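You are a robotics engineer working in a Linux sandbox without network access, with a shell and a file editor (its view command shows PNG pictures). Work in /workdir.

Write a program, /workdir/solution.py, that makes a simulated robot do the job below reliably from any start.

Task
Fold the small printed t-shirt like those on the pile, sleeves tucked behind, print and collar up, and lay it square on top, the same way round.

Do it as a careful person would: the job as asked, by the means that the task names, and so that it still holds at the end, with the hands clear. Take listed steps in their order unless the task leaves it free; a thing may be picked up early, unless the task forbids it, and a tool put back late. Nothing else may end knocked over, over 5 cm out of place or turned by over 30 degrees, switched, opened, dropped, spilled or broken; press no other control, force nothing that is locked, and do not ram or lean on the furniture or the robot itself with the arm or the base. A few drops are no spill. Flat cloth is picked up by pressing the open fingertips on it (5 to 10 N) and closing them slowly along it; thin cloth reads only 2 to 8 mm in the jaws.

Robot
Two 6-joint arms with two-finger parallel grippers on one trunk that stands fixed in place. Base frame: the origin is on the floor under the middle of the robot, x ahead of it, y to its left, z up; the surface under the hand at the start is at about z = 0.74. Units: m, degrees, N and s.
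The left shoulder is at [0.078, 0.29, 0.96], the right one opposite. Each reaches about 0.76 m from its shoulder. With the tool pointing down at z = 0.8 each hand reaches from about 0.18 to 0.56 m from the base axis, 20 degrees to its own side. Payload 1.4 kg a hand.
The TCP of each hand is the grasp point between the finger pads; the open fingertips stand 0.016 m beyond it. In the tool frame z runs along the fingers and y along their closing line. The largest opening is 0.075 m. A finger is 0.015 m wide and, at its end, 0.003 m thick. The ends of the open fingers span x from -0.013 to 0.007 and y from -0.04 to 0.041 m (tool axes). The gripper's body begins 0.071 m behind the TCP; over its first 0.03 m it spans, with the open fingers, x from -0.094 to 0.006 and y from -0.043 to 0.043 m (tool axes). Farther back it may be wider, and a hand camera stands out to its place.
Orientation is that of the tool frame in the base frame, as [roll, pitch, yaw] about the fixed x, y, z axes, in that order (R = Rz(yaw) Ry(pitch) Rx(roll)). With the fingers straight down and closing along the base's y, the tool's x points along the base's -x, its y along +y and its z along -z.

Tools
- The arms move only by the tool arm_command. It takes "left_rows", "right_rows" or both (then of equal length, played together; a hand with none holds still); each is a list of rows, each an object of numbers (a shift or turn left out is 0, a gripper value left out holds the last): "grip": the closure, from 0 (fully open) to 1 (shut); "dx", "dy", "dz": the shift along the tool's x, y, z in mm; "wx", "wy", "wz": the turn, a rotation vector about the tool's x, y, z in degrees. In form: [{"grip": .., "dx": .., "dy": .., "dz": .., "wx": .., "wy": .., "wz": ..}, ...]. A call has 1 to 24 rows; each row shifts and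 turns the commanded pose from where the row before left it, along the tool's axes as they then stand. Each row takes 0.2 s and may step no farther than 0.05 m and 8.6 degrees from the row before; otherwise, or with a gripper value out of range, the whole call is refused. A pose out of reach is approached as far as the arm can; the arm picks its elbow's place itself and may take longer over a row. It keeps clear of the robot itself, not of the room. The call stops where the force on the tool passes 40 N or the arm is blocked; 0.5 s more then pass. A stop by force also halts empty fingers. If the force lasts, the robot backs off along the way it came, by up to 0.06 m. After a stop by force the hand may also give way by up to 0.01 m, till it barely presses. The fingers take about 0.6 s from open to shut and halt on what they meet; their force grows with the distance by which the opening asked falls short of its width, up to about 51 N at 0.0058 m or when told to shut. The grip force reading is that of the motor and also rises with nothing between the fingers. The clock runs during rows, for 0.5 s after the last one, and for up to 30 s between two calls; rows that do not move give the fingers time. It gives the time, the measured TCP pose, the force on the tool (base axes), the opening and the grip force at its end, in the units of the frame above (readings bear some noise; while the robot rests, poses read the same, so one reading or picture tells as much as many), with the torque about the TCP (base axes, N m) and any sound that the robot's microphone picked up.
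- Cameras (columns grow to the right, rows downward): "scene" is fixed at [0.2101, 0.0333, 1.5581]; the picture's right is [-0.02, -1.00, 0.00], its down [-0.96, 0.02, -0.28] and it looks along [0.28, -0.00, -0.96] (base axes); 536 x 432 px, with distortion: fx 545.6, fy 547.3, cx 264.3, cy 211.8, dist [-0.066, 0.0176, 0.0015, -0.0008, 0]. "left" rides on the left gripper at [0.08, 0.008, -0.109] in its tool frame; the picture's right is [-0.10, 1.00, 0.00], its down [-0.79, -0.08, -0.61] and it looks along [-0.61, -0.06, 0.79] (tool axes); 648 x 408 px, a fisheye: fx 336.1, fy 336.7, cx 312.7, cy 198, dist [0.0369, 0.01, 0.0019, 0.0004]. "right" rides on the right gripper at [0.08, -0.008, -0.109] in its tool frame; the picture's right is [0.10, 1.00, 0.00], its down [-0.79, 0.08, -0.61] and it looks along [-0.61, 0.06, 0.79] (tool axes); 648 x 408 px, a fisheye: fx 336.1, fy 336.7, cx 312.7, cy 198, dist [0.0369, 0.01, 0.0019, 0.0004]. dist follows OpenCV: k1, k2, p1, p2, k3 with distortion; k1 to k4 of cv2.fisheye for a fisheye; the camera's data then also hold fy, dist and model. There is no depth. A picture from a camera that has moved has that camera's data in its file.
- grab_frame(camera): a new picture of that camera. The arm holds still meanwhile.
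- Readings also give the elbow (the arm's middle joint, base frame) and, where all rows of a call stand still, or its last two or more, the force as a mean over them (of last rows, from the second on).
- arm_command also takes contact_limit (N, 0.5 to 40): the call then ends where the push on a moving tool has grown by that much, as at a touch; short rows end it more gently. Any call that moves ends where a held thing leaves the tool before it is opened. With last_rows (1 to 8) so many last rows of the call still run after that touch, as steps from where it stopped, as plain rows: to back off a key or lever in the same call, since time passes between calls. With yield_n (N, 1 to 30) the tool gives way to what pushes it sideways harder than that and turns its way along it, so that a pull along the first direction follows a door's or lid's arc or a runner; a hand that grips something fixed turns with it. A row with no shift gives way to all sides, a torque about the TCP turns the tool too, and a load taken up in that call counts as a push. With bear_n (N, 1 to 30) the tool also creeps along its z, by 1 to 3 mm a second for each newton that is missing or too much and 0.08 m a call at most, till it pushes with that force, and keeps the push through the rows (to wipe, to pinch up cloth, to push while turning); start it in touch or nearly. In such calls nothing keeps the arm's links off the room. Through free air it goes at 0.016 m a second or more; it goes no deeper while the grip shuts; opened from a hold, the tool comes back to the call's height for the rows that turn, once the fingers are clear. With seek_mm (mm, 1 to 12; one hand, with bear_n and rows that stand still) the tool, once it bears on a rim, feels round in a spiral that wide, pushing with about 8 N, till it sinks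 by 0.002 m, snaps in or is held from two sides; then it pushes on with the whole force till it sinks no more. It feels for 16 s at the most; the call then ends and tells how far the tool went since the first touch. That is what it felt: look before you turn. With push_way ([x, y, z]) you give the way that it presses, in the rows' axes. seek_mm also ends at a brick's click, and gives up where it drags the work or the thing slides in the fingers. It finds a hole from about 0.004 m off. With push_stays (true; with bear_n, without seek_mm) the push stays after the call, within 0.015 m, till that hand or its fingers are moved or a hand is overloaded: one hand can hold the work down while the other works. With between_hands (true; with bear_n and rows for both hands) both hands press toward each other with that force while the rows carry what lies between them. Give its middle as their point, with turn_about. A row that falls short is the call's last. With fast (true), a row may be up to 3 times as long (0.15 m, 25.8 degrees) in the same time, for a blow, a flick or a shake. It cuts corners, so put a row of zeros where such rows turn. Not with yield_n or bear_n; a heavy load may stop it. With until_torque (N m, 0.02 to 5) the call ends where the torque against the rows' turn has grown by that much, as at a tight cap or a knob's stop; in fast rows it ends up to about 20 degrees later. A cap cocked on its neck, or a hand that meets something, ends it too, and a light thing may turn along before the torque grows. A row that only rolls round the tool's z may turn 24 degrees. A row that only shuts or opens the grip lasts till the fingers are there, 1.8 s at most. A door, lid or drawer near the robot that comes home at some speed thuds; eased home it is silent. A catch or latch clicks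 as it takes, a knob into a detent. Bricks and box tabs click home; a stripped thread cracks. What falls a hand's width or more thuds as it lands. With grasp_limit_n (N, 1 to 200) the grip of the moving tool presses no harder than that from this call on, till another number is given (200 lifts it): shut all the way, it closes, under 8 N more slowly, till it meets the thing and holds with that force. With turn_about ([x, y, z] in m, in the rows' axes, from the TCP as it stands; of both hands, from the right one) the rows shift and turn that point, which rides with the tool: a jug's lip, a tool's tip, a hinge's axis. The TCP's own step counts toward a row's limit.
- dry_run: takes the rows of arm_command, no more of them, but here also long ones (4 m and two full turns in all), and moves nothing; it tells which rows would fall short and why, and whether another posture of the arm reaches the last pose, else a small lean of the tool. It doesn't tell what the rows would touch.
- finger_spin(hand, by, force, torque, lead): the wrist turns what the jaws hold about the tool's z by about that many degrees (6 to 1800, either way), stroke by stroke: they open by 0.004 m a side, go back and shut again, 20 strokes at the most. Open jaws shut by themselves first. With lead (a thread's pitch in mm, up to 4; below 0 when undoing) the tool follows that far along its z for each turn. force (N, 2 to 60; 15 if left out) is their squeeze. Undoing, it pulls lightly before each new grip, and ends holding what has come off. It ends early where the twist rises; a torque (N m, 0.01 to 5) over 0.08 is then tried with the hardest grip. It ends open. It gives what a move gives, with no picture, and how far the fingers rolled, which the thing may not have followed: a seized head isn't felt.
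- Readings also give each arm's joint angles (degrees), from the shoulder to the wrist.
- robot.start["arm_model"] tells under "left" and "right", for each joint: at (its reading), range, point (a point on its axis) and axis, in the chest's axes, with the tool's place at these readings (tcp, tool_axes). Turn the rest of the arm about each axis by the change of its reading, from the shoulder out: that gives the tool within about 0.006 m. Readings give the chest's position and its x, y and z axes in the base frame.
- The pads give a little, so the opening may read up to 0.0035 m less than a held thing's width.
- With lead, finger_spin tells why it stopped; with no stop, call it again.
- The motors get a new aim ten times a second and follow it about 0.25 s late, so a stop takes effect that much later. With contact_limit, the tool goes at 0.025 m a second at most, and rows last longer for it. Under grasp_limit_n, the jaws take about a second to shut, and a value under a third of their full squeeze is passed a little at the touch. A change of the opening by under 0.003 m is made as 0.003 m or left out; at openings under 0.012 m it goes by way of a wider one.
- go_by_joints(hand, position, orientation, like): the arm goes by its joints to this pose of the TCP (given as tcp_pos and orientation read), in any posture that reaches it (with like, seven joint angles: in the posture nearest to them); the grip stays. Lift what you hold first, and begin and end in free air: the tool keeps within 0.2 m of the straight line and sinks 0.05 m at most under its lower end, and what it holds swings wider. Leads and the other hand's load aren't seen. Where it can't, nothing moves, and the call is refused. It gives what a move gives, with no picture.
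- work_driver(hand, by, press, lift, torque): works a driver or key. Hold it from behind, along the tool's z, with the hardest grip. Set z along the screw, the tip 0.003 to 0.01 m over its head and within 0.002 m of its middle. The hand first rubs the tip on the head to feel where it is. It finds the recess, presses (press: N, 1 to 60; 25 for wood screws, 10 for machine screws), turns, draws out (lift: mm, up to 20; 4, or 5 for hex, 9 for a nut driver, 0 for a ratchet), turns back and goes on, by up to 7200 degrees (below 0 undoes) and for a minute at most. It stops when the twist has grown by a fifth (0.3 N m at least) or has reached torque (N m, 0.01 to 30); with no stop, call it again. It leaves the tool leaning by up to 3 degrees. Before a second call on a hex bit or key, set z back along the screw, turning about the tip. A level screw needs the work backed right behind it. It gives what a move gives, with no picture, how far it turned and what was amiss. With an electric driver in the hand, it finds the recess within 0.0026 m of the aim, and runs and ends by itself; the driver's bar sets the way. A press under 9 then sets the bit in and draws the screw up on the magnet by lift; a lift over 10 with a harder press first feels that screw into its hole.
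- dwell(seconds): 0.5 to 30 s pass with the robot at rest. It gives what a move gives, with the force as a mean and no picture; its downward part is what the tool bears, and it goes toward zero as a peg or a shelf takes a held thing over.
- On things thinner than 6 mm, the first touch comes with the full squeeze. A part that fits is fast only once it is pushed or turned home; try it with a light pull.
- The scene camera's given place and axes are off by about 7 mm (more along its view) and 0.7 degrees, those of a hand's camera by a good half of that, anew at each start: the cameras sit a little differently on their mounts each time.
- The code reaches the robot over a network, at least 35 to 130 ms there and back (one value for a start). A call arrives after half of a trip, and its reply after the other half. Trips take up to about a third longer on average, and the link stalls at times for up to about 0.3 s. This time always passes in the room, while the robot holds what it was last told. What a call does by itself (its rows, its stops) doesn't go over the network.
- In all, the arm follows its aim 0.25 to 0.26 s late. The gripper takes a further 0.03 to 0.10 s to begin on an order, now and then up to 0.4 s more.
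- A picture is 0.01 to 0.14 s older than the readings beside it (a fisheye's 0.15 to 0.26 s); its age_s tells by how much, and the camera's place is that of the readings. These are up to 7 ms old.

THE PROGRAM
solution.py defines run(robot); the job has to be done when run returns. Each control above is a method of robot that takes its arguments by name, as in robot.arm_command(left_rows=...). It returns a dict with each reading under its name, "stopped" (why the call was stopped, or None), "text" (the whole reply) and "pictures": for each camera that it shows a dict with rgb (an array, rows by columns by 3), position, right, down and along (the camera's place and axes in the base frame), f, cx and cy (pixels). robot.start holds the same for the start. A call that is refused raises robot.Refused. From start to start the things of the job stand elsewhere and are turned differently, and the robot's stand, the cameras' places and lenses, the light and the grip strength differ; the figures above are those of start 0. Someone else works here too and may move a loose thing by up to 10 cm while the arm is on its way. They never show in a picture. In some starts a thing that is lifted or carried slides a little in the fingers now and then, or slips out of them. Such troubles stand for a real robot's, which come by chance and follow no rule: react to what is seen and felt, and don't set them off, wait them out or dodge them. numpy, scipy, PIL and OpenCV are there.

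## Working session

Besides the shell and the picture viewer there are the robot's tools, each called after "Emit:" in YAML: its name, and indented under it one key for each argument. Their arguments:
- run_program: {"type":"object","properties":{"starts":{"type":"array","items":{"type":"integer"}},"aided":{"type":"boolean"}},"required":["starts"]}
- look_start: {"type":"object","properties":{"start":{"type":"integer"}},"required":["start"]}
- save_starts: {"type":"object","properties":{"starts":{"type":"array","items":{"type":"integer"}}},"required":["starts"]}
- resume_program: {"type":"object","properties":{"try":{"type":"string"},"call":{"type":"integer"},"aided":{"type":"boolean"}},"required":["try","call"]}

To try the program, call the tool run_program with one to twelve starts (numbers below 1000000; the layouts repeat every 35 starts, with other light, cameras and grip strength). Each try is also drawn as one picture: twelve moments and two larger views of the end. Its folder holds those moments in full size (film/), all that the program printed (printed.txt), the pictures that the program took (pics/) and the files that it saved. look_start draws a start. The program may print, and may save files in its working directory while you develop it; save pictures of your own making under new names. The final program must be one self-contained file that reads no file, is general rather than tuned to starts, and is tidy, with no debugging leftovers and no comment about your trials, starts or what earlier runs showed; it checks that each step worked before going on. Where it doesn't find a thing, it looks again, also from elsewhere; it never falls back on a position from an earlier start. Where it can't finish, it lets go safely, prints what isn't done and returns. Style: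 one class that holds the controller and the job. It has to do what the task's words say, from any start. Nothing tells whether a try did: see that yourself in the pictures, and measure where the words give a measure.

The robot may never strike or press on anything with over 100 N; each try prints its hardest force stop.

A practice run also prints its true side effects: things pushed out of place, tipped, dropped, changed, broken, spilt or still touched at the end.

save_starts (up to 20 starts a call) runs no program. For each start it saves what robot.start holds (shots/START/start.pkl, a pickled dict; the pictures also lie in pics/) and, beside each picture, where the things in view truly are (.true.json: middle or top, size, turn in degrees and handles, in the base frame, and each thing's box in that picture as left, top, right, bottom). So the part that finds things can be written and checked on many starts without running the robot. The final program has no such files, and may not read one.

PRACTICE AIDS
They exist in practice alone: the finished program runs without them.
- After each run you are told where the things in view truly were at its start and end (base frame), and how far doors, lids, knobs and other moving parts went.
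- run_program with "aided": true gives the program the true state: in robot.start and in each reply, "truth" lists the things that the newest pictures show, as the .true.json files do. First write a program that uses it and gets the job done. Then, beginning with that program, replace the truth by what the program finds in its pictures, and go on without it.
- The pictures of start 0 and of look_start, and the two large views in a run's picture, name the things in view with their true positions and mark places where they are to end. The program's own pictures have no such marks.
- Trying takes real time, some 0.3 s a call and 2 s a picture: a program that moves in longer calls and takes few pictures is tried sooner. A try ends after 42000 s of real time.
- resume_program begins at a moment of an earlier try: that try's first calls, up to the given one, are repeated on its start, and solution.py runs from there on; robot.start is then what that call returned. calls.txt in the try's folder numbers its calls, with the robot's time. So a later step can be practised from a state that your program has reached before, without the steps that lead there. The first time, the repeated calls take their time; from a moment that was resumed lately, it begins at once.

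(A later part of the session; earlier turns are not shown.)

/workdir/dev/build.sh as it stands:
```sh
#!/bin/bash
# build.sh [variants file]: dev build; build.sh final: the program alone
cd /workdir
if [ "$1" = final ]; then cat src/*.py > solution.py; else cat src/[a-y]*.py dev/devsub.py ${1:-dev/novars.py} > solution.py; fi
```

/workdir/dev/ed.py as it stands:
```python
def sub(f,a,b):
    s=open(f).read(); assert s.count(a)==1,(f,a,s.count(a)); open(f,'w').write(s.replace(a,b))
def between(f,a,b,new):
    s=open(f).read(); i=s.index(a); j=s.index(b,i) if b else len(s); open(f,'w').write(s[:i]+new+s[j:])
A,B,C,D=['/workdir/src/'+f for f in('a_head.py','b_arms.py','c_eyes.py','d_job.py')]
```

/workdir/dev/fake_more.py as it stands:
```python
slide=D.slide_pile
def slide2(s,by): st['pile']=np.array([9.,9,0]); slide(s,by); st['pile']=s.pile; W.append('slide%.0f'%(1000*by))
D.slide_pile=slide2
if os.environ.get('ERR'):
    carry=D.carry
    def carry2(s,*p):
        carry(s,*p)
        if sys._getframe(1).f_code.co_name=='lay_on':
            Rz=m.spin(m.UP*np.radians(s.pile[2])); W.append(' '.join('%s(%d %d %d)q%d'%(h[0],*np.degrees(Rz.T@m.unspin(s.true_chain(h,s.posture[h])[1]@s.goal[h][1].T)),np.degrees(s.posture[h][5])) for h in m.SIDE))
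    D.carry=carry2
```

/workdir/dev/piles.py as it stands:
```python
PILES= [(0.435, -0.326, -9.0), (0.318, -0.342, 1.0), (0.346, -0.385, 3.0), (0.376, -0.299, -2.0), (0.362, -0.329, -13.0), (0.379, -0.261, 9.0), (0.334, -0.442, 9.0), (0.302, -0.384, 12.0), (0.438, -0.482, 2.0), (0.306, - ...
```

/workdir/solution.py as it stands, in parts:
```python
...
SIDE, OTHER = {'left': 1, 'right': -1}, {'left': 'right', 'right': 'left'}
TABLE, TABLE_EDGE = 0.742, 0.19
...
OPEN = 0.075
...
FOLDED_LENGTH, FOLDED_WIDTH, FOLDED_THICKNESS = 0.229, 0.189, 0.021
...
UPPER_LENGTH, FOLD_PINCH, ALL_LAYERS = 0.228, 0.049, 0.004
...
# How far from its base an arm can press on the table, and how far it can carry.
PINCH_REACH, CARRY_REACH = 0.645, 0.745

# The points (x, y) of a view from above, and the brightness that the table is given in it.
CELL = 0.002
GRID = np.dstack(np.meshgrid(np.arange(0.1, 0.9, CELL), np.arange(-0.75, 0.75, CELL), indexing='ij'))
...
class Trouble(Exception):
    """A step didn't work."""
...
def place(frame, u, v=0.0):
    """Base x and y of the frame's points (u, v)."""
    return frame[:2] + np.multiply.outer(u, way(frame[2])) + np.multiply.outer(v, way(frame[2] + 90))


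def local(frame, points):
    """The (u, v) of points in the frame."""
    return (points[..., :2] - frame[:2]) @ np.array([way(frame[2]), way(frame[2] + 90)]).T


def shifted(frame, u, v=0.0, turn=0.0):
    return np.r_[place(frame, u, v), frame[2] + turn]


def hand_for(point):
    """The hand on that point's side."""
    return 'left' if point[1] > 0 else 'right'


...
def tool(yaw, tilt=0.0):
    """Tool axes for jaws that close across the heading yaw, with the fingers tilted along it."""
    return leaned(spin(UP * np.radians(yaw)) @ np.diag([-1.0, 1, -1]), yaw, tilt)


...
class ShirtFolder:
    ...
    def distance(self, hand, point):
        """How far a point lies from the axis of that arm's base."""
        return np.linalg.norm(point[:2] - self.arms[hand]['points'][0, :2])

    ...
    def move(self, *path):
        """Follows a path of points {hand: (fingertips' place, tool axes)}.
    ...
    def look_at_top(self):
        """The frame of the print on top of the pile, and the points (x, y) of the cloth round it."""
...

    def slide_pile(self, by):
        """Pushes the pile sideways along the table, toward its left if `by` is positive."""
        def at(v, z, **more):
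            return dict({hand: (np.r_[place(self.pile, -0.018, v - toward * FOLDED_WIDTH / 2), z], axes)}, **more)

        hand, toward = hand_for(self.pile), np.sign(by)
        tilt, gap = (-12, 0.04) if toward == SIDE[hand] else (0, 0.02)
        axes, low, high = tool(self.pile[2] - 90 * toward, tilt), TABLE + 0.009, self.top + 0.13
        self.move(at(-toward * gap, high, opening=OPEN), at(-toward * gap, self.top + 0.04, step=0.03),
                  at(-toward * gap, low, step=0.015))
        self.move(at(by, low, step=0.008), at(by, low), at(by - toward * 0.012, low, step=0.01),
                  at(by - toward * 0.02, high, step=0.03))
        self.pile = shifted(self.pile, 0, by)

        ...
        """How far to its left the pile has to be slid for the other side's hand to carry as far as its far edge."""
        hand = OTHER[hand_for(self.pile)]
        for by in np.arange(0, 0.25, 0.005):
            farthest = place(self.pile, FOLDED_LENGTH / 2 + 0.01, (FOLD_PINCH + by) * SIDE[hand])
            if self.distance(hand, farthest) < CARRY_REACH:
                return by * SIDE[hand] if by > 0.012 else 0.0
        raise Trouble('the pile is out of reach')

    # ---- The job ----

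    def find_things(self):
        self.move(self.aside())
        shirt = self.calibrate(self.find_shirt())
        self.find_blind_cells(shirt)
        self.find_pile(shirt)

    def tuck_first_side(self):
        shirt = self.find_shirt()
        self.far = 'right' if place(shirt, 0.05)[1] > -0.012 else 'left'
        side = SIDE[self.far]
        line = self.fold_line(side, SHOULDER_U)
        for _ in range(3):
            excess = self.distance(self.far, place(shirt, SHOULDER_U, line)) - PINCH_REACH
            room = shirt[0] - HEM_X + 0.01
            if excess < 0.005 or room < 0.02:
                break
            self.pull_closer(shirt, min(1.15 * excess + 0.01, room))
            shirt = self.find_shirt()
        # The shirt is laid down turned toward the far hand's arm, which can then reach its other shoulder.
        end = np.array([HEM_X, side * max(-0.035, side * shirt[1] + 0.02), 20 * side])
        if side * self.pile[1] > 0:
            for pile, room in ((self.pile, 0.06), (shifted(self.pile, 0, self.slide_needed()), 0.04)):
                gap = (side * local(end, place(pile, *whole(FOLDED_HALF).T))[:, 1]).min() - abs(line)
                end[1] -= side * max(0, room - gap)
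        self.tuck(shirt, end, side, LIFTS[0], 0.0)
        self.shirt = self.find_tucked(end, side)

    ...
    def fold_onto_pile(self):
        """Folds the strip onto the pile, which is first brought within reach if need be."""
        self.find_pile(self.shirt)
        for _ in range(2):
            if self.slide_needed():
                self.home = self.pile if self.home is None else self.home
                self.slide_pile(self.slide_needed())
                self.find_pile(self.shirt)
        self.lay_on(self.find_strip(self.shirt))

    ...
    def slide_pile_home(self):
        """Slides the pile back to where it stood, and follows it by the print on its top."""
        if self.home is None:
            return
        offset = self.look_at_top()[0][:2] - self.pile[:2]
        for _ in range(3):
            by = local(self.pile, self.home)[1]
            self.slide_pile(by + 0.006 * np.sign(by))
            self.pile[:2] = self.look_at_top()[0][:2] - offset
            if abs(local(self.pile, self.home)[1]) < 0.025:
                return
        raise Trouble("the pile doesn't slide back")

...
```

```bash
cd /workdir; cat >> dev/ends.txt <<'E'
31 512 0.472 -0.33 -94  0.473 -0.329 -96  0.462 -0.328 0.818  0.553 -0.332 0.806
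31 513 0.327 -0.398 -98  0.332 -0.394 -100  0.321 -0.398 0.814  0.441 -0.401 0.804
31 514 0.301 -0.376 -95  0.301 -0.376 -95  0.287 -0.375 0.816  0.401 -0.389 0.811
31 515 0.362 -0.406 -92  0.366 -0.405 -94  0.352 -0.403 0.816  0.466 -0.398 0.807
31 516 0.294 -0.379 -92  0.294 -0.379 -92  0.28 -0.377 0.815  0.389 -0.376 0.804
31 517 0.366 -0.329 -88  0.366 -0.329 -88  0.358 -0.332 0.816  0.472 -0.331 0.804
31 518 0.292 -0.339 -85  0.292 -0.339 -85  0.285 -0.343 0.815  0.388 -0.332 0.804
31 519 0.307 -0.353 -103  0.307 -0.353 -103  0.291 -0.349 0.815  0.399 -0.374 0.804
31 520 0.374 -0.389 -79  0.374 -0.389 -79  0.352 -0.384 0.815  0.454 -0.367 0.805
31 521 0.398 -0.325 -91  0.398 -0.325 -91  0.387 -0.326 0.816  0.499 -0.336 0.804
31 522 0.306 -0.345 -87  0.306 -0.345 -87  0.291 -0.35 0.815  0.403 -0.338 0.804
31 523 0.319 -0.464 -94  0.323 -0.467 -96  0.307 -0.462 0.816  0.421 -0.469 0.804
E
python3 dev/fin.py 31 && cp dev/sheet.png /tmp/s31.png; grep -n -i 'reach\|stop\|block' runs/031_start522/calls.txt | cut -c1-300 | head; tail -30 runs/031_start522/calls.txt | cut -c1-160
```

```text
512 [True, True, True] u -114..101 v -111..104 size 216 x 216 widths [166. 178. 213. 200. 179.] true middle [-11.  -0.] neck [80.  5.] pile moved 1
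513 [True, True, True] u -117..111 v -108..104 size 229 x 213 widths [180. 184. 188. 195. 206.] true middle [-10.  -6.] neck [109.  12.] pile moved 6
514 [True, True, True] u -119..103 v -89..97 size 223 x 187 widths [172. 171. 171. 173. 180.] true middle [-14.  -0.] neck [101.  -4.] pile moved 0
515 [True, True, True] u -118..109 v -90..99 size 228 x 190 widths [166. 180. 186. 182. 169.] true middle [-14.   1.] neck [99. 14.] pile moved 4
516 [True, True, True] u -164..104 v -93..155 size 269 x 248 widths [174. 178. 182. 189. 193.] true middle [-14.   2.] neck [95.  6.] pile moved 0
517 [True, True, True] u -111..111 v -154..100 size 223 x 255 widths [176. 177. 186. 254. 192.] true middle [-8. -3.] neck [106.  -6.] pile moved 0
518 [True, True, True] u -164..111 v -95..155 size 276 x 250 widths [214. 178. 179. 178. 180.] true middle [-7. -3.] neck [96. -1.] pile moved 0
519 [True, True, True] u -164..100 v -134..98 size 265 x 233 widths [174. 177. 182. 180. 182.] true middle [-16.   0.] neck [94.  0.] pile moved 0
520 [True, True, True] u -123..94 v -88..108 size 218 x 197 widths [173. 180. 191. 190. 189.] true middle [-21.   9.] neck [83.  6.] pile moved 0
521 [True, True, True] u -112..109 v -91..92 size 222 x 184 widths [176. 175. 179. 179. 179.] true middle [-11.  -1.] neck [101.  -9.] pile moved 0
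522 [True, True, True] u -164..105 v -101..155 size 270 x 256 widths [220. 242. 235. 240. 245.] true middle [-15.  -4.] neck [97.  2.] pile moved 0
523 [True, True, True] u -122..104 v -94..98 size 227 x 193 widths [168. 172. 181. 190. 191.] true middle [-16.   3.] neck [98.  8.] pile moved 5
93 167.3 s grab_frame
94 170.4 s arm_command
95 171.8 s arm_command
96 174.6 s arm_command
97 176.2 s arm_command
98 177.5 s arm_command
99 178.3 s arm_command
100 181.2 s arm_command
101 182.0 s arm_command
102 182.8 s arm_command
103 183.7 s arm_command
104 185.2 s arm_command
105 188.0 s arm_command
106 189.5 s arm_command
107 190.7 s arm_command
108 191.6 s arm_command
109 194.4 s arm_command
110 197.3 s arm_command
111 200.1 s arm_command
112 203.0 s arm_command
113 205.8 s arm_command
114 208.7 s arm_command
115 209.7 s arm_command
116 213.2 s arm_command
117 213.3 s grab_frame
118 216.2 s arm_command
119 216.3 s grab_frame
120 219.9 s arm_command
121 220.0 s grab_frame
122 223.1 s arm_command
```

View /tmp/s31.png

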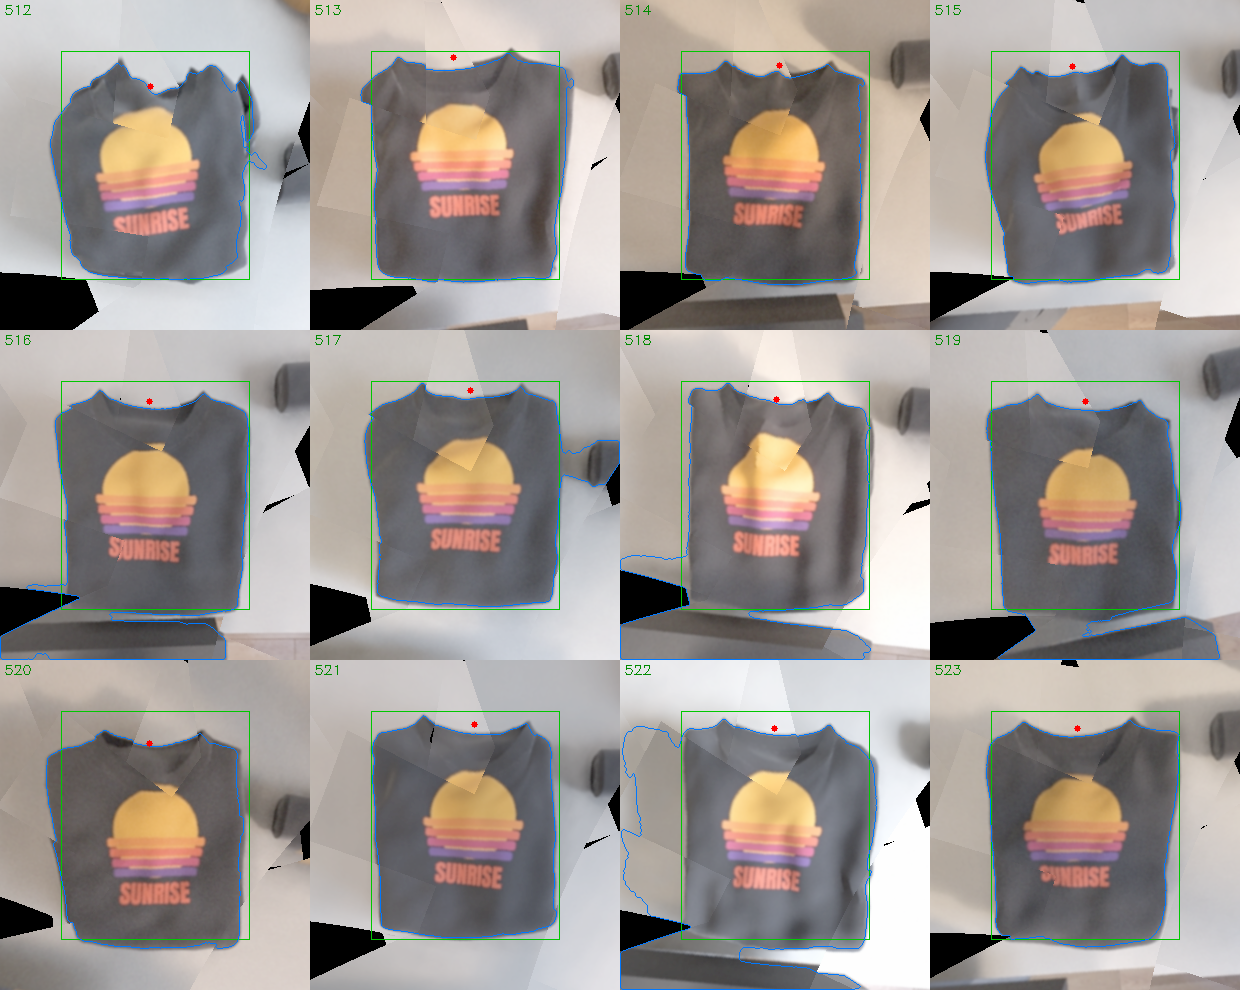

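```bash
cd /workdir; python3 - <<'E'
import glob,cv2,numpy as np
LUT=(255*(np.arange(256)/255)**0.55).astype('u1')
d='runs/031_start512/'
fs=sorted(glob.glob(d+'pics/*_right.png')); print([f[-13:-10] for f in fs]); sc=sorted(glob.glob(d+'pics/*_scene.png')); print([f[-13:-10] for f in sc])
ims=[LUT[cv2.imread(sc[-1])][60:390,110:530]]+[LUT[cv2.imread(f)][:330,110:530] for f in fs[-15::3]]
cv2.imwrite('/tmp/a.png',np.vstack([np.hstack(ims[:3]),np.hstack(ims[3:6])]))
E
cat dev/t19.py | head -40; cat dev/rb.sh; cat dev/res_head.py; cat dev/t15.py
```

```text
['000', '023', '026', '028', '031', '033', '036', '038', '044', '047', '049', '095', '097', '100', '106', '109', '111', '146', '148', '150', '157', '159', '162', '177', '179', '181', '185', '187', '189', '199', '201', '203']
['000', '002', '041', '042', '052', '061', '080', '081', '093', '113']
# top views of each look_at_top of resumed runs
exec(open('/workdir/dev/vw.py').read()); exec(open('/workdir/dev/states.py').read())
ims=[]
for run in sys.argv[1:]:
  for n,d in tries(run):
    V=[json.loads(l) for l in open(d+'/views.jsonl')]; fs=sorted(glob.glob(d+'/pics/*.png'))[-len(V):]
    for v,f in zip(V,fs): v['file']=f
    P=[t for v in V for t in v['truth'] if t['name'].startswith('folded') and t['centre'][2]>0.785]; F=np.r_[P[0]['centre'][:2],P[0]['yaw']+90]
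    W=[v for v in V if v['tag']=='views_of']
    for i in range(0,len(W),3):
        T=[tv(pix(v),F,0.822,np.arange(0.165,-0.165,-0.001),np.arange(0.155,-0.155,-0.001)) for v in W[i:i+3]]
        for k in (0,2):
            t=T[k].copy()
            for o in T[1],T[2-k]: t=np.where(np.isnan(t),o,t)
            o=show(t,f'{run} {n} #{i//3}'); cv2.rectangle(o,(155-94,165-114),(155+94,165+114),(0,200,0),1); ims.append(o)
grid(ims,6)
#!/bin/bash
cd /workdir; cat dev/states.py dev/res_head.py $1 > /tmp/resvars.py; dev/build.sh /tmp/resvars.py; python3 -m py_compile solution.py
VARS={}
def truth(s,tag):
    T=s.robot.grab_frame(camera='right').get('truth',[]); S=[t for t in T if t['name'].startswith('small')]
    with open('views.jsonl','a') as f: print(json.dumps(dict(tag='topz',name='right',truth=[t for t in T if t['name'].startswith(('small','folded'))])),file=f)
    P=[p for p in T if p['name'].startswith('folded') and p['centre'][2]>0.785]
    if not S: return
    t=S[0]; F=np.r_[P[0]['centre'][:2],P[0]['yaw']+90] if P else s.pile; L=lambda p:np.round(1000*local(F,np.array(p))).astype(int).tolist()
    m=f"{tag:8s} top {round(1000*(t['top_z']-0.802))} mid {L(t['centre'])} {round(1000*(t['centre'][2]-0.802))} neck {L(t['neck'])} {round(1000*(t['neck'][2]-0.802))} corners {sorted(L(t['corners']))} hem {L(t['own_corners'][:2])} pile {np.round(local(s.pile,F)*1000)}"
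    note('TR',m); print(m)
def stroke(s,u,v,du,dv,yaw=0,opening=0.045,level=0.016,press=2):
    h=hand_for(s.pile)
    def at(u,v,height,**more): return dict({h:(np.r_[place(s.pile,u,v),s.top+height],tool(s.pile[2]+yaw))},**more)
    s.move(at(u,v,0.1,opening=opening),at(u,v,0.065))
    with contextlib.suppress(Blocked): s.move(at(u,v,level+0.008,step=0.025),at(u,v,level,press=press,rows=2))
    s.move(at(u+du,v+dv,level,press=press,step=0.006),at(u+du,v+dv,level+0.008,rows=2),at(u+du,v+dv,0.1,step=0.03))
    truth(s,'stroke')
def restore(s):
    S=STATES[NO]; s.errors=np.array(S['errors']); s.pile=np.array(S['pile']); s.top=S['top']
    R=s.reading; s.start_from_reading(SIDE)
    for h in SIDE: s.reading=s.robot.go_by_joints(hand=h,position=list(R[h+'_tcp_pos']),orientation=list(R[h+'_orientation']),like=list(R[h+'_joint angles']))
def run(robot):
    robot.start.setdefault('arm_model',MODEL)
    try:
        s=Dev(robot); restore(s); JOB(s)
    except Exception: note(traceback.format_exc()); print(traceback.format_exc()[-300:])
exec(open('/workdir/dev/vw.py').read())
rows=[];names=[]
for run in sys.argv[1:]:
  for n,d in tries(run,'all'):
    V=views(d); R=[json.loads(l) for l in open(d+'/rec.jsonl')]
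    T=[t for v in V[::-1] for t in v['truth'] if t['name'].startswith('small')]; t=T[0]
    P=[p for v in V[::-1] for p in v['truth'] if p['name'].startswith('folded') and p['centre'][2]>0.785]
    if t['centre'][2]<0.79 or not P: continue
    F=np.r_[P[0]['centre'][:2],P[0]['yaw']+90]; L=lambda p:1000*local(F,np.array(p))
    log=open(d+'/log.txt').read().split('\n')
    k=max(i for i,l in enumerate(log) if l.startswith('lay_on'))
    pile=np.array(eval([l for l in log[:k] if l.startswith('>> find_pile')][-1][13:].rsplit(' ',1)[0]))
    strip=np.array(eval([l for l in log[:k] if l.startswith('>> find_strip')][-1][14:].split(']')[0]+']'))
    sv=[v for v in V if v['tag']=='cloth_near' and v['name']=='scene'][-1]; st=[t for t in sv['truth'] if t['name'].startswith('small')][0]
    n0=1000*local(strip,np.array(st['neck']))
    s=ShirtFolder(Stub(n)); s.errors=np.array([v for v in V if v['tag']=='cloth_near'][-1]['errors'])
    lay=[r for r in R if r['tag']=='lay_on']; r=max(lay[::-1],key=lambda r:local(pile,np.array(r['right']['g']))[0]*(r['right']['g'][2]>1.0)-(r['right']['g'][2]<1))
    f={}
    for h in SIDE:
        tip,ax,_=s.true_chain(h,np.radians(np.array(r[h]['q'])[JOINTS])); A=spin(-UP*np.radians(pile[2]))@ax
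        f[h]=np.r_[1000*local(pile,tip),1000*tip[2],np.degrees(np.arctan2(-SIDE[h]*A[1,2],-A[2,2])),np.degrees(np.arcsin(A[2,1]))*np.sign(A[0,1]),np.degrees(np.arctan(A[1,1]/A[0,1]))]
    l,rr=f['left'],f['right']; C=L(t['corners']); sh=sorted(C[np.argsort(C[:,0])[2:],1]); 
    x=[n0[1],(l[1]+rr[1])/2,l[2]-rr[2],l[0]-rr[0],l[3],rr[3],l[4],rr[4],l[5],rr[5],l[1]-rr[1],s.distance('left',place(pile,0.124,0.049))*1000]
    y=[L(t['neck'])[1],1000*(t['neck'][2]-0.802),sh[1]-sh[0],(sh[0]+sh[1])/2,L(t['neck'])[0]]
    rows.append(x+y); print(run,'%3d'%n,*['%4d'%round(a) for a in x],' =>',*['%4d'%round(a) for a in y])
print('       neck0 midv  dz   du  tiltL tiltR pitL pitR yawL yawR  gap reach => neckv neckz shw shmid necku')
A=np.array(rows); np.save('/workdir/dev/reg.npy',A)
```

View /tmp/a.png

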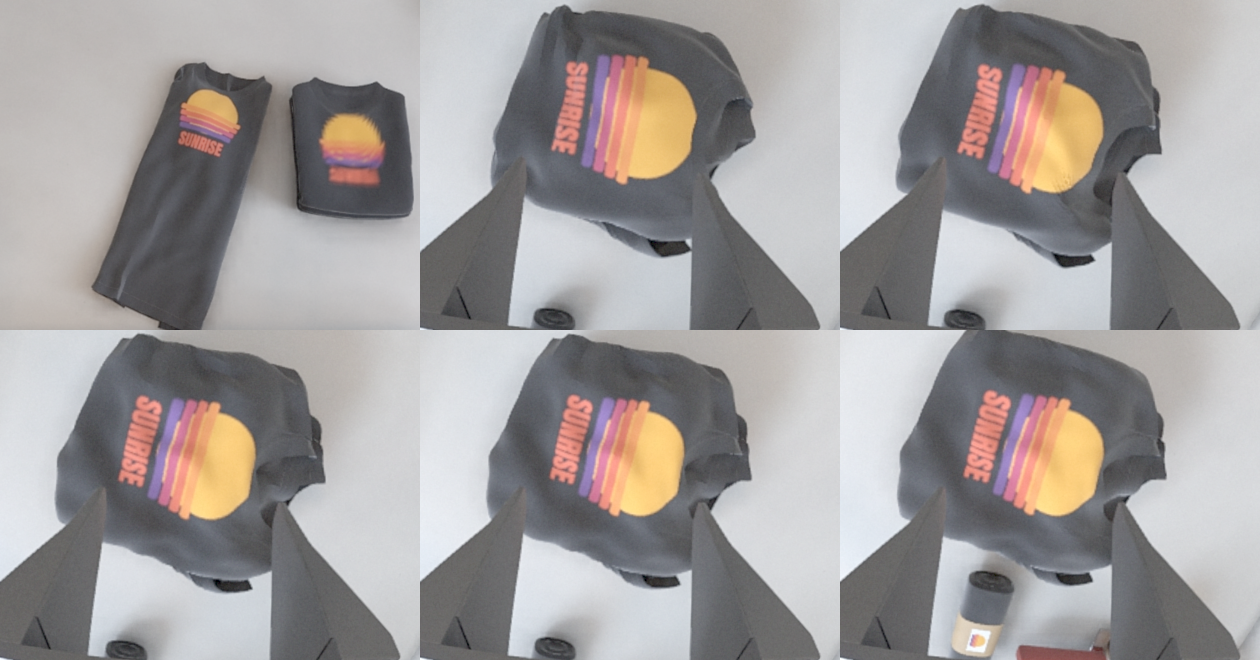

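```bash
cd /workdir; python3 dev/t15.py 28 29; python3 dev/ev.py 29 22,57,92,127 f >/dev/null; cp dev/sheet.png /tmp/x1.png; python3 dev/ev.py 28 22,57 f > /dev/null; python3 -c "
import cv2,numpy as np
a=cv2.imread('/tmp/x1.png');b=cv2.imread('dev/sheet.png');cv2.imwrite('/tmp/a.png',np.vstack([a[:,:930],np.hstack([a[:,930:1240],b[:,:620]])]))"; python3 - <<'E'
exec(open('/workdir/dev/piles.py').read())
print(sorted([(round(p[0],3),round(p[1],3),round(p[2]),k) for k,p in (PILES.items() if hasattr(PILES,'items') else enumerate(PILES))])[::-1][:12])
E
```

```text
28   1    5    1   12   -2   77   37    2   20    3  -19   97  704  =>   10    2  179   16  104
28   6    5    4    7   -7   79   27    1   25    3  -21   94  726  =>   -2    3  186    4  111
28   8    0    3    1   -3   83   45    4   23    8  -21   89  737  =>   14    2  183   15  106
28  13   21    2    7   -5   76   35    1   22    2  -19   93  700  =>   11    2  187  -11  109
28  19   14   -2    7    1   88   47    8   10   18  -11   96  737  =>    0    6  180   13   99
28  22    0    0   -6   -8   89   54    8   24   18  -19   91  733  =>  -10   18  173    9   90
28  23    9    1    8   -3   83   42    4   20    9  -19   94  735  =>   13    3  204    7  107
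28  24    6    1    9   -3   83   37    4   21    7  -20   91  741  =>    4    2  193    4   97
28  26   18    2    9   -7   81   34    3   24    5  -16   96  724  =>    7    2  199    5   99
28  35   11   -2    5   -2   90   49    9   14   20  -15   94  734  =>   -3    4  186    1   96
28  43    1    2    8   -6   85   46    5   20   10  -19   89  743  =>   13    2  182    5  101
28  57   11   -2   -5  -10   89   54    8   24   17  -19   88  733  =>  -11    9  147   -8   85
29   0   -2   -1    7    0   89   36    8   19   19  -10   94  731  =>   -9   12  157    5  105
29   4    0    0   10   -1   91   35    9   17   21  -12   96  744  =>  -11    1  185    5  112
29  16   17    1    5   -1   88   37    6   18   15  -14   93  736  =>    6   10  197    8   96
29  19    9   -3    5    3   89   36    8   13   20   -9   91  743  =>    2    6  188    9   92
29  20   -5    2    2   -2   90   36    7   22   18  -12   91  738  =>   10    1  168   -2  114
29  22    3    0    0   -8   91   36    9   32   19  -13   93  735  =>    2    2  170    7   93
29  25   -1    2    6   -1   87   38    5   19   12  -18   91  731  =>    4    3  185   -2  112
29  35    7   -2   12    7   90   28    9   20   20   -8   93  730  =>    8  -21  176    9  123
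29  54    5   -2    3    1   88   32    8   15   19   -7   95  740  =>  -12    2  182    5  100
29  57   14   -2    6  -13   89   27    8   34   17   -8   91  731  =>   -7    9  162    4   91
29  92   19    1   -1   -7   90   37    9   30   20  -12   97  735  =>  -11    2  188   -2  101
29 127   24   -2    0  -10   90   26    9   34   19   -7   96  733  =>   13    2  185   11   95
       neck0 midv  dz   du  tiltL tiltR pitL pitR yawL yawR  gap reach => neckv neckz shw shmid necku
[(0.472, -0.33, -4, 22), (0.438, -0.482, 2, 8), (0.437, -0.429, -4, 20), (0.435, -0.326, -9, 0), (0.423, -0.48, 4, 14), (0.415, -0.333, 5, 17), (0.398, -0.325, -1, 31), (0.379, -0.261, 9, 5), (0.378, -0.337, 10, 13), (0.376, -0.299, -2, 3), (0.374, -0.389, 11, 30), (0.371, -0.412, -17, 19)]
```

View /tmp/a.png

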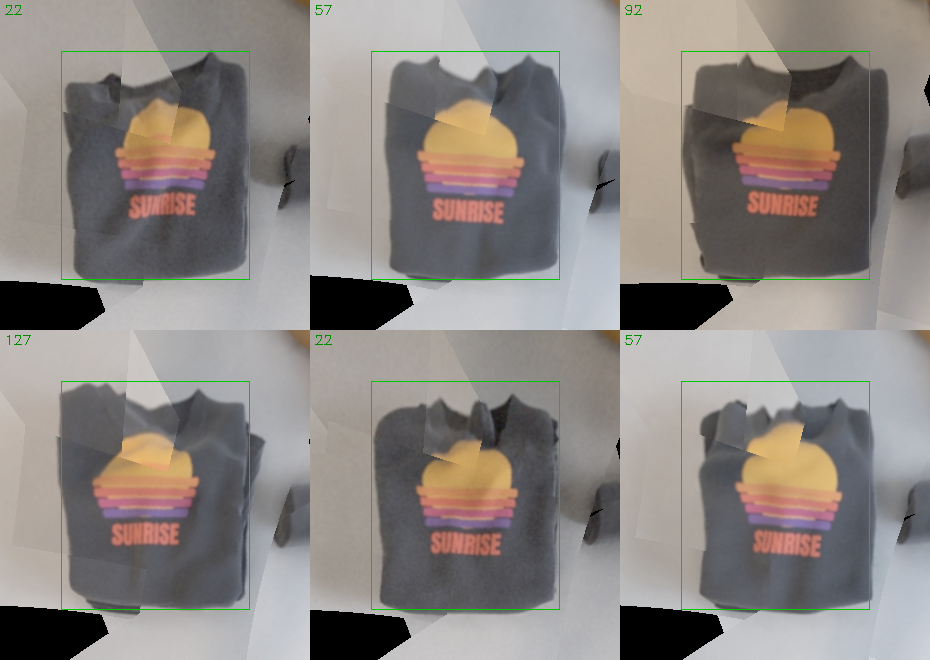

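```bash
cd /workdir; cp -r src src_030; cp solution.py solution_030.py; python3 - <<'E'
import sys; sys.path.insert(0,'dev')
from ed import *
between(D,"    def slide_pile(self, by):","    # ---- The job ----",'''    def slide_pile(self, forward, by):
        """Pushes the pile from its side, by so much toward its left and, as far as friction allows, forward."""
        def at(v, z, **more):
            u = slant * (v - toward * FOLDED_WIDTH / 3) - 0.015
            return dict({hand: (np.r_[place(self.pile, u, v - toward * FOLDED_WIDTH / 2), z], axes)}, **more)

        hand, toward, slant = hand_for(self.pile), np.sign(by), np.clip(forward / by, -SLANT, SLANT)
        tilt, gap = (-12, 0.04) if toward == SIDE[hand] else (0, 0.02)
        axes, low, high = tool(self.pile[2] - 90 * toward, tilt), TABLE + 0.009, self.top + 0.13
        self.move(at(-toward * gap, high, opening=OPEN), at(-toward * gap, self.top + 0.04, step=0.03),
                  at(-toward * gap, low, step=0.015))
        self.move(at(by, low, step=0.008), at(by, low), at(by - toward * 0.012, low, step=0.01),
                  at(by - toward * 0.02, high, step=0.03))
        self.pile = shifted(self.pile, slant * by, by)

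    def slide_needed(self):
        """The shift (u, v) that brings the pile's far edge within reach of both hands."""
        hand = OTHER[hand_for(self.pile)]
        forward = PILE_X - self.pile[0] if self.pile[0] > PILE_X + 0.02 else 0.0
        for by in np.arange(-forward / SLANT, 0.25, 0.005):
            farthest = place(self.pile, forward + FOLDED_LENGTH / 2 + 0.01, (FOLD_PINCH + by) * SIDE[hand])
            if self.distance(hand, farthest) < CARRY_REACH:
                return (forward, by * SIDE[hand]) if by > 0.012 else (0.0, 0.0)
        raise Trouble('the pile is out of reach')

''')
sub(D,"shifted(self.pile, 0, self.slide_needed())","shifted(self.pile, *self.slide_needed())")
sub(D,"""            if self.slide_needed():
                self.home = self.pile if self.home is None else self.home
                self.slide_pile(self.slide_needed())
""","""            if any(self.slide_needed()):
                self.home = self.pile if self.home is None else self.home
                self.slide_pile(*self.slide_needed())
""")
sub(D,"""            by = local(self.pile, self.home)[1]
            self.slide_pile(by + 0.006 * np.sign(by))
            self.pile[:2] = self.look_at_top()[0][:2] - offset
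            if abs(local(self.pile, self.home)[1]) < 0.025:
""","""            forward, by = local(self.pile, self.home)
            self.slide_pile(forward, by + np.copysign(0.006, by))
            self.pile[:2] = self.look_at_top()[0][:2] - offset
            if (np.abs(local(self.pile, self.home)) < [0.04, 0.025]).all():
""")
sub(A,"""PINCH_REACH, CARRY_REACH = 0.645, 0.745
""","""PINCH_REACH, CARRY_REACH = 0.645, 0.745
# Where (x) a far pile is brought, and how slanted a push from its side may be.
PILE_X, SLANT = 0.425, 0.5
""")
E
dev/build.sh; grep -n 'slide' dev/fake.py; OMP_NUM_THREADS=1 TURN=45 timeout 550 python3 dev/fake.py 0 8 2>&1 | tail | cut -c1-200
```

```text
  File "/workdir/solution.py", line 1011, in attempt
    step()
    ~~~~^^
  File "/workdir/solution.py", line 971, in fold_onto_pile
    self.slide_pile(*self.slide_needed())
    ~~~~~~~~~~~~~~~^^^^^^^^^^^^^^^^^^^^^^
TypeError: slide2() takes 2 positional arguments but 3 were given

0 cpu 4 sim 108.0 
8 cpu 4 sim 108.0 
```

```bash
cd /workdir; grep -rn 'slide2' dev/*.py | cut -c1-330
```

```text
dev/fake_more.py:2:def slide2(s,by): st['pile']=np.array([9.,9,0]); slide(s,by); st['pile']=s.pile; W.append('slide%.0f'%(1000*by))
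dev/fake_more.py:3:D.slide_pile=slide2
```

```bash
cd /workdir; sed -i "s/def slide2(s,by)/def slide2(s,f,by)/; s/slide(s,by)/slide(s,f,by)/; s/'slide%.0f'%(1000\*by)/'slide%.0f,%.0f'%(1000*f,1000*by)/" dev/fake_more.py; OMP_NUM_THREADS=1 TURN=45 timeout 550 python3 dev/fake.py 0 8 22 2>&1 | tail | cut -c1-200; grep -n 'n=\|NO\b' dev/fake.py | head -5 | cut -c1-160
```

```text
The shirt lies folded on the pile.
The shirt lies folded on the pile.
The shirt lies folded on the pile.
0 cpu 7 sim 238.2 slide0,60; slide-0,-66
8 cpu 8 sim 246.1 slide0,175; slide0,-181
22 cpu 8 sim 255.7 pull77; slide-47,94; slide47,-100
16:        n=0
19:            assert len(rows)<=24; n=len(rows); p,R=s.P[h]
52:    D.align=lambda *a,**k:True; D.find_tucked=lambda s,F,side:F; D.find_strip=lambda s,F:F; D.widths=np.zeros(3); D.look_at_top=lambda s:(list(s.views_of(s.p
```

Emit:
run_program:
  starts: [22,57,92,127,512,162]
  aided: true

```text
start 22: the program ran to its end; ended at 300 s after 149 calls; force stops 0; side effects: none; picture: runs/032_start22/film.png
truly, at the start (base frame, m): small printed t-shirt middle [0.535, 0.067, 0.742], its own corners (two of the hem, then the upper outer ends) [[0.305, 0.235, 0.742], [0.302, -0.098, 0.742], [0.648, -0.186, 0.743], [0.652, 0.318, 0.743]], the middle of its top edge [0.738, 0.066, 0.742], 100% lying open; folded printed t-shirt middle [0.472, -0.33, 0.792], turned -94.0 degrees; folded printed t-shirt middle [0.475, -0.339, 0.771], turned -93.0 degrees; folded printed t-shirt middle [0.48, -0.336, 0.75], turned -96.0 degrees
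truly, at the end (base frame, m): small printed t-shirt middle [0.453, -0.326, 0.814], its own corners (two of the hem, then the upper outer ends) [[0.539, -0.296, 0.807], [0.544, -0.383, 0.807], [0.49, -0.362, 0.826], [0.521, -0.34, 0.81]], the middle of its top edge [0.562, -0.346, 0.804], 28% lying open; folded printed t-shirt middle [0.461, -0.333, 0.792], turned -98.0 degrees; folded printed t-shirt middle [0.462, -0.337, 0.771], turned -96.0 degrees; folded printed t-shirt middle [0.468, -0.335, 0.75], turned -95.0 degrees; banded t-shirt roll middle [0.472, -0.548, 0.76], turned -89.0 degrees
truly, parts that move: brown carton left bottom flap turns from 90 (shut) to 0 (open) degrees: 0 at the start, 0 to 0 on the way, 0 at the end; brown carton left wall turns from 90 (shut) to 0 (open) degrees: 2 at the start, 2 to 2 on the way, 2 at the end; brown carton front bottom flap turns from 90 (shut) to 0 (open) degrees: 0 at the start, 0 to 0 on the way, 0 at the end; brown carton left top flap turns from 90 (shut) to 0 (open) degrees: 0 at the start, 0 to 0 on the way, 0 at the end; brown carton front top flap turns from 90 (shut) to 0 (open) degrees: 0 at the start, 0 to 0 on the way, 0 at the end
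The shirt lies folded on the pile.

start 57: the program ran to its end; ended at 301 s after 147 calls; force stops 0; side effects: none; picture: runs/032_start57/film.png
truly, at the start (base frame, m): small printed t-shirt middle [0.535, 0.067, 0.742], its own corners (two of the hem, then the upper outer ends) [[0.305, 0.235, 0.742], [0.302, -0.098, 0.742], [0.648, -0.186, 0.743], [0.652, 0.318, 0.743]], the middle of its top edge [0.738, 0.066, 0.742], 100% lying open; folded printed t-shirt middle [0.472, -0.33, 0.792], turned -94.0 degrees; folded printed t-shirt middle [0.475, -0.339, 0.771], turned -93.0 degrees; folded printed t-shirt middle [0.48, -0.336, 0.75], turned -96.0 degrees
truly, at the end (base frame, m): small printed t-shirt middle [0.451, -0.325, 0.818], its own corners (two of the hem, then the upper outer ends) [[0.532, -0.318, 0.809], [0.53, -0.364, 0.813], [0.47, -0.357, 0.83], [0.495, -0.309, 0.81]], the middle of its top edge [0.564, -0.33, 0.809], 25% lying open; folded printed t-shirt middle [0.46, -0.326, 0.792], turned -95.0 degrees; folded printed t-shirt middle [0.462, -0.331, 0.771], turned -95.0 degrees; folded printed t-shirt middle [0.468, -0.331, 0.75], turned -95.0 degrees; banded t-shirt roll middle [0.472, -0.548, 0.76], turned -89.0 degrees
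truly, parts that move: brown carton left bottom flap turns from 90 (shut) to 0 (open) degrees: 0 at the start, 0 to 0 on the way, 0 at the end; brown carton left wall turns from 90 (shut) to 0 (open) degrees: 2 at the start, 2 to 2 on the way, 2 at the end; brown carton front bottom flap turns from 90 (shut) to 0 (open) degrees: 0 at the start, 0 to 0 on the way, 0 at the end; brown carton left top flap turns from 90 (shut) to 0 (open) degrees: 0 at the start, 0 to 0 on the way, 0 at the end; brown carton front top flap turns from 90 (shut) to 0 (open) degrees: 0 at the start, 0 to 0 on the way, 0 at the end
The shirt lies folded on the pile.

start 92: the program ran to its end; ended at 320 s after 157 calls; force stops 0; side effects: none; picture: runs/032_start92/film.png
truly, at the start (base frame, m): small printed t-shirt middle [0.535, 0.067, 0.742], its own corners (two of the hem, then the upper outer ends) [[0.305, 0.235, 0.742], [0.302, -0.098, 0.742], [0.648, -0.186, 0.743], [0.651, 0.319, 0.743]], the middle of its top edge [0.738, 0.066, 0.742], 100% lying open; folded printed t-shirt middle [0.472, -0.329, 0.792], turned -94.0 degrees; folded printed t-shirt middle [0.475, -0.339, 0.771], turned -93.0 degrees; folded printed t-shirt middle [0.481, -0.336, 0.75], turned -96.0 degrees
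truly, at the end (base frame, m): small printed t-shirt middle [0.464, -0.332, 0.816], its own corners (two of the hem, then the upper outer ends) [[0.537, -0.304, 0.809], [0.54, -0.384, 0.806], [0.498, -0.355, 0.822], [0.522, -0.312, 0.814]], the middle of its top edge [0.581, -0.34, 0.794], 28% lying open; folded printed t-shirt middle [0.459, -0.328, 0.792], turned -96.0 degrees; folded printed t-shirt middle [0.461, -0.334, 0.771], turned -96.0 degrees; folded printed t-shirt middle [0.467, -0.334, 0.75], turned -96.0 degrees; banded t-shirt roll middle [0.472, -0.548, 0.76], turned -89.0 degrees
truly, parts that move: brown carton left bottom flap turns from 90 (shut) to 0 (open) degrees: 0 at the start, 0 to 0 on the way, 0 at the end; brown carton left wall turns from 90 (shut) to 0 (open) degrees: 2 at the start, 2 to 2 on the way, 2 at the end; brown carton front bottom flap turns from 90 (shut) to 0 (open) degrees: 0 at the start, 0 to 0 on the way, 0 at the end; brown carton left top flap turns from 90 (shut) to 0 (open) degrees: 0 at the start, 0 to 0 on the way, 0 at the end; brown carton front top flap turns from 90 (shut) to 0 (open) degrees: 0 at the start, 0 to 0 on the way, 0 at the end
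The shirt lies folded on the pile.

start 127: the program ran to its end; ended at 311 s after 157 calls; force stops 0; side effects: none; picture: runs/032_start127/film.png
truly, at the start (base frame, m): small printed t-shirt middle [0.535, 0.067, 0.742], its own corners (two of the hem, then the upper outer ends) [[0.305, 0.235, 0.742], [0.302, -0.098, 0.742], [0.648, -0.186, 0.743], [0.651, 0.319, 0.743]], the middle of its top edge [0.738, 0.066, 0.742], 100% lying open; folded printed t-shirt middle [0.472, -0.329, 0.792], turned -94.0 degrees; folded printed t-shirt middle [0.475, -0.339, 0.771], turned -93.0 degrees; folded printed t-shirt middle [0.481, -0.336, 0.75], turned -96.0 degrees
truly, at the end (base frame, m): small printed t-shirt middle [0.451, -0.322, 0.816], its own corners (two of the hem, then the upper outer ends) [[0.529, -0.291, 0.804], [0.516, -0.368, 0.807], [0.499, -0.341, 0.825], [0.518, -0.345, 0.806]], the middle of its top edge [0.571, -0.328, 0.804], 28% lying open; folded printed t-shirt middle [0.459, -0.325, 0.792], turned -96.0 degrees; folded printed t-shirt middle [0.46, -0.332, 0.771], turned -96.0 degrees; folded printed t-shirt middle [0.464, -0.331, 0.75], turned -96.0 degrees; banded t-shirt roll middle [0.472, -0.548, 0.76], turned -89.0 degrees
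truly, parts that move: brown carton left bottom flap turns from 90 (shut) to 0 (open) degrees: 0 at the start, 0 to 0 on the way, 0 at the end; brown carton left wall turns from 90 (shut) to 0 (open) degrees: 2 at the start, 2 to 2 on the way, 2 at the end; brown carton front bottom flap turns from 90 (shut) to 0 (open) degrees: 0 at the start, 0 to 0 on the way, 0 at the end; brown carton left top flap turns from 90 (shut) to 0 (open) degrees: 0 at the start, 0 to 0 on the way, 0 at the end; brown carton front top flap turns from 90 (shut) to 0 (open) degrees: 0 at the start, 0 to 0 on the way, 0 at the end
The shirt lies folded on the pile.

start 512: the program ran to its end; ended at 313 s after 157 calls; force stops 0; side effects: none; picture: runs/032_start512/film.png
truly, at the start (base frame, m): small printed t-shirt middle [0.535, 0.067, 0.742], its own corners (two of the hem, then the upper outer ends) [[0.305, 0.235, 0.742], [0.302, -0.098, 0.742], [0.648, -0.186, 0.743], [0.652, 0.318, 0.743]], the middle of its top edge [0.738, 0.066, 0.742], 100% lying open; folded printed t-shirt middle [0.472, -0.33, 0.792], turned -94.0 degrees; folded printed t-shirt middle [0.475, -0.339, 0.771], turned -93.0 degrees; folded printed t-shirt middle [0.48, -0.336, 0.75], turned -96.0 degrees
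truly, at the end (base frame, m): small printed t-shirt middle [0.457, -0.331, 0.816], its own corners (two of the hem, then the upper outer ends) [[0.542, -0.317, 0.804], [0.53, -0.401, 0.816], [0.497, -0.36, 0.827], [0.505, -0.34, 0.809]], the middle of its top edge [0.568, -0.333, 0.806], 28% lying open; folded printed t-shirt middle [0.46, -0.331, 0.792], turned -96.0 degrees; folded printed t-shirt middle [0.461, -0.337, 0.771], turned -96.0 degrees; folded printed t-shirt middle [0.467, -0.337, 0.75], turned -96.0 degrees; banded t-shirt roll middle [0.472, -0.548, 0.76], turned -89.0 degrees
truly, parts that move: brown carton left bottom flap turns from 90 (shut) to 0 (open) degrees: 0 at the start, 0 to 0 on the way, 0 at the end; brown carton left wall turns from 90 (shut) to 0 (open) degrees: 2 at the start, 2 to 2 on the way, 2 at the end; brown carton front bottom flap turns from 90 (shut) to 0 (open) degrees: 0 at the start, 0 to 0 on the way, 0 at the end; brown carton left top flap turns from 90 (shut) to 0 (open) degrees: 0 at the start, 0 to 0 on the way, 0 at the end; brown carton front top flap turns from 90 (shut) to 0 (open) degrees: 0 at the start, 0 to 0 on the way, 0 at the end
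The shirt lies folded on the pile.

start 162: the program ran to its end; ended at 309 s after 157 calls; force stops 0; side effects: none; picture: runs/032_start162/film.png
truly, at the start (base frame, m): small printed t-shirt middle [0.535, 0.067, 0.742], its own corners (two of the hem, then the upper outer ends) [[0.305, 0.235, 0.742], [0.302, -0.098, 0.742], [0.648, -0.186, 0.743], [0.652, 0.318, 0.743]], the middle of its top edge [0.738, 0.066, 0.742], 100% lying open; folded printed t-shirt middle [0.472, -0.33, 0.792], turned -94.0 degrees; folded printed t-shirt middle [0.475, -0.339, 0.771], turned -93.0 degrees; folded printed t-shirt middle [0.48, -0.336, 0.75], turned -96.0 degrees
truly, at the end (base frame, m): small printed t-shirt middle [0.457, -0.32, 0.815], its own corners (two of the hem, then the upper outer ends) [[0.549, -0.285, 0.807], [0.545, -0.373, 0.81], [0.483, -0.32, 0.821], [0.492, -0.306, 0.812]], the middle of its top edge [0.562, -0.332, 0.804], 28% lying open; folded printed t-shirt middle [0.465, -0.331, 0.792], turned -96.0 degrees; folded printed t-shirt middle [0.466, -0.335, 0.771], turned -96.0 degrees; folded printed t-shirt middle [0.471, -0.333, 0.75], turned -95.0 degrees; banded t-shirt roll middle [0.472, -0.548, 0.76], turned -89.0 degrees
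truly, parts that move: brown carton left bottom flap turns from 90 (shut) to 0 (open) degrees: 0 at the start, 0 to 0 on the way, 0 at the end; brown carton left wall turns from 90 (shut) to 0 (open) degrees: 2 at the start, 2 to 2 on the way, 2 at the end; brown carton front bottom flap turns from 90 (shut) to 0 (open) degrees: 0 at the start, 0 to 0 on the way, 0 at the end; brown carton left top flap turns from 90 (shut) to 0 (open) degrees: 0 at the start, 0 to 0 on the way, 0 at the end; brown carton front top flap turns from 90 (shut) to 0 (open) degrees: 0 at the start, 0 to 0 on the way, 0 at the end
The shirt lies folded on the pile.
```

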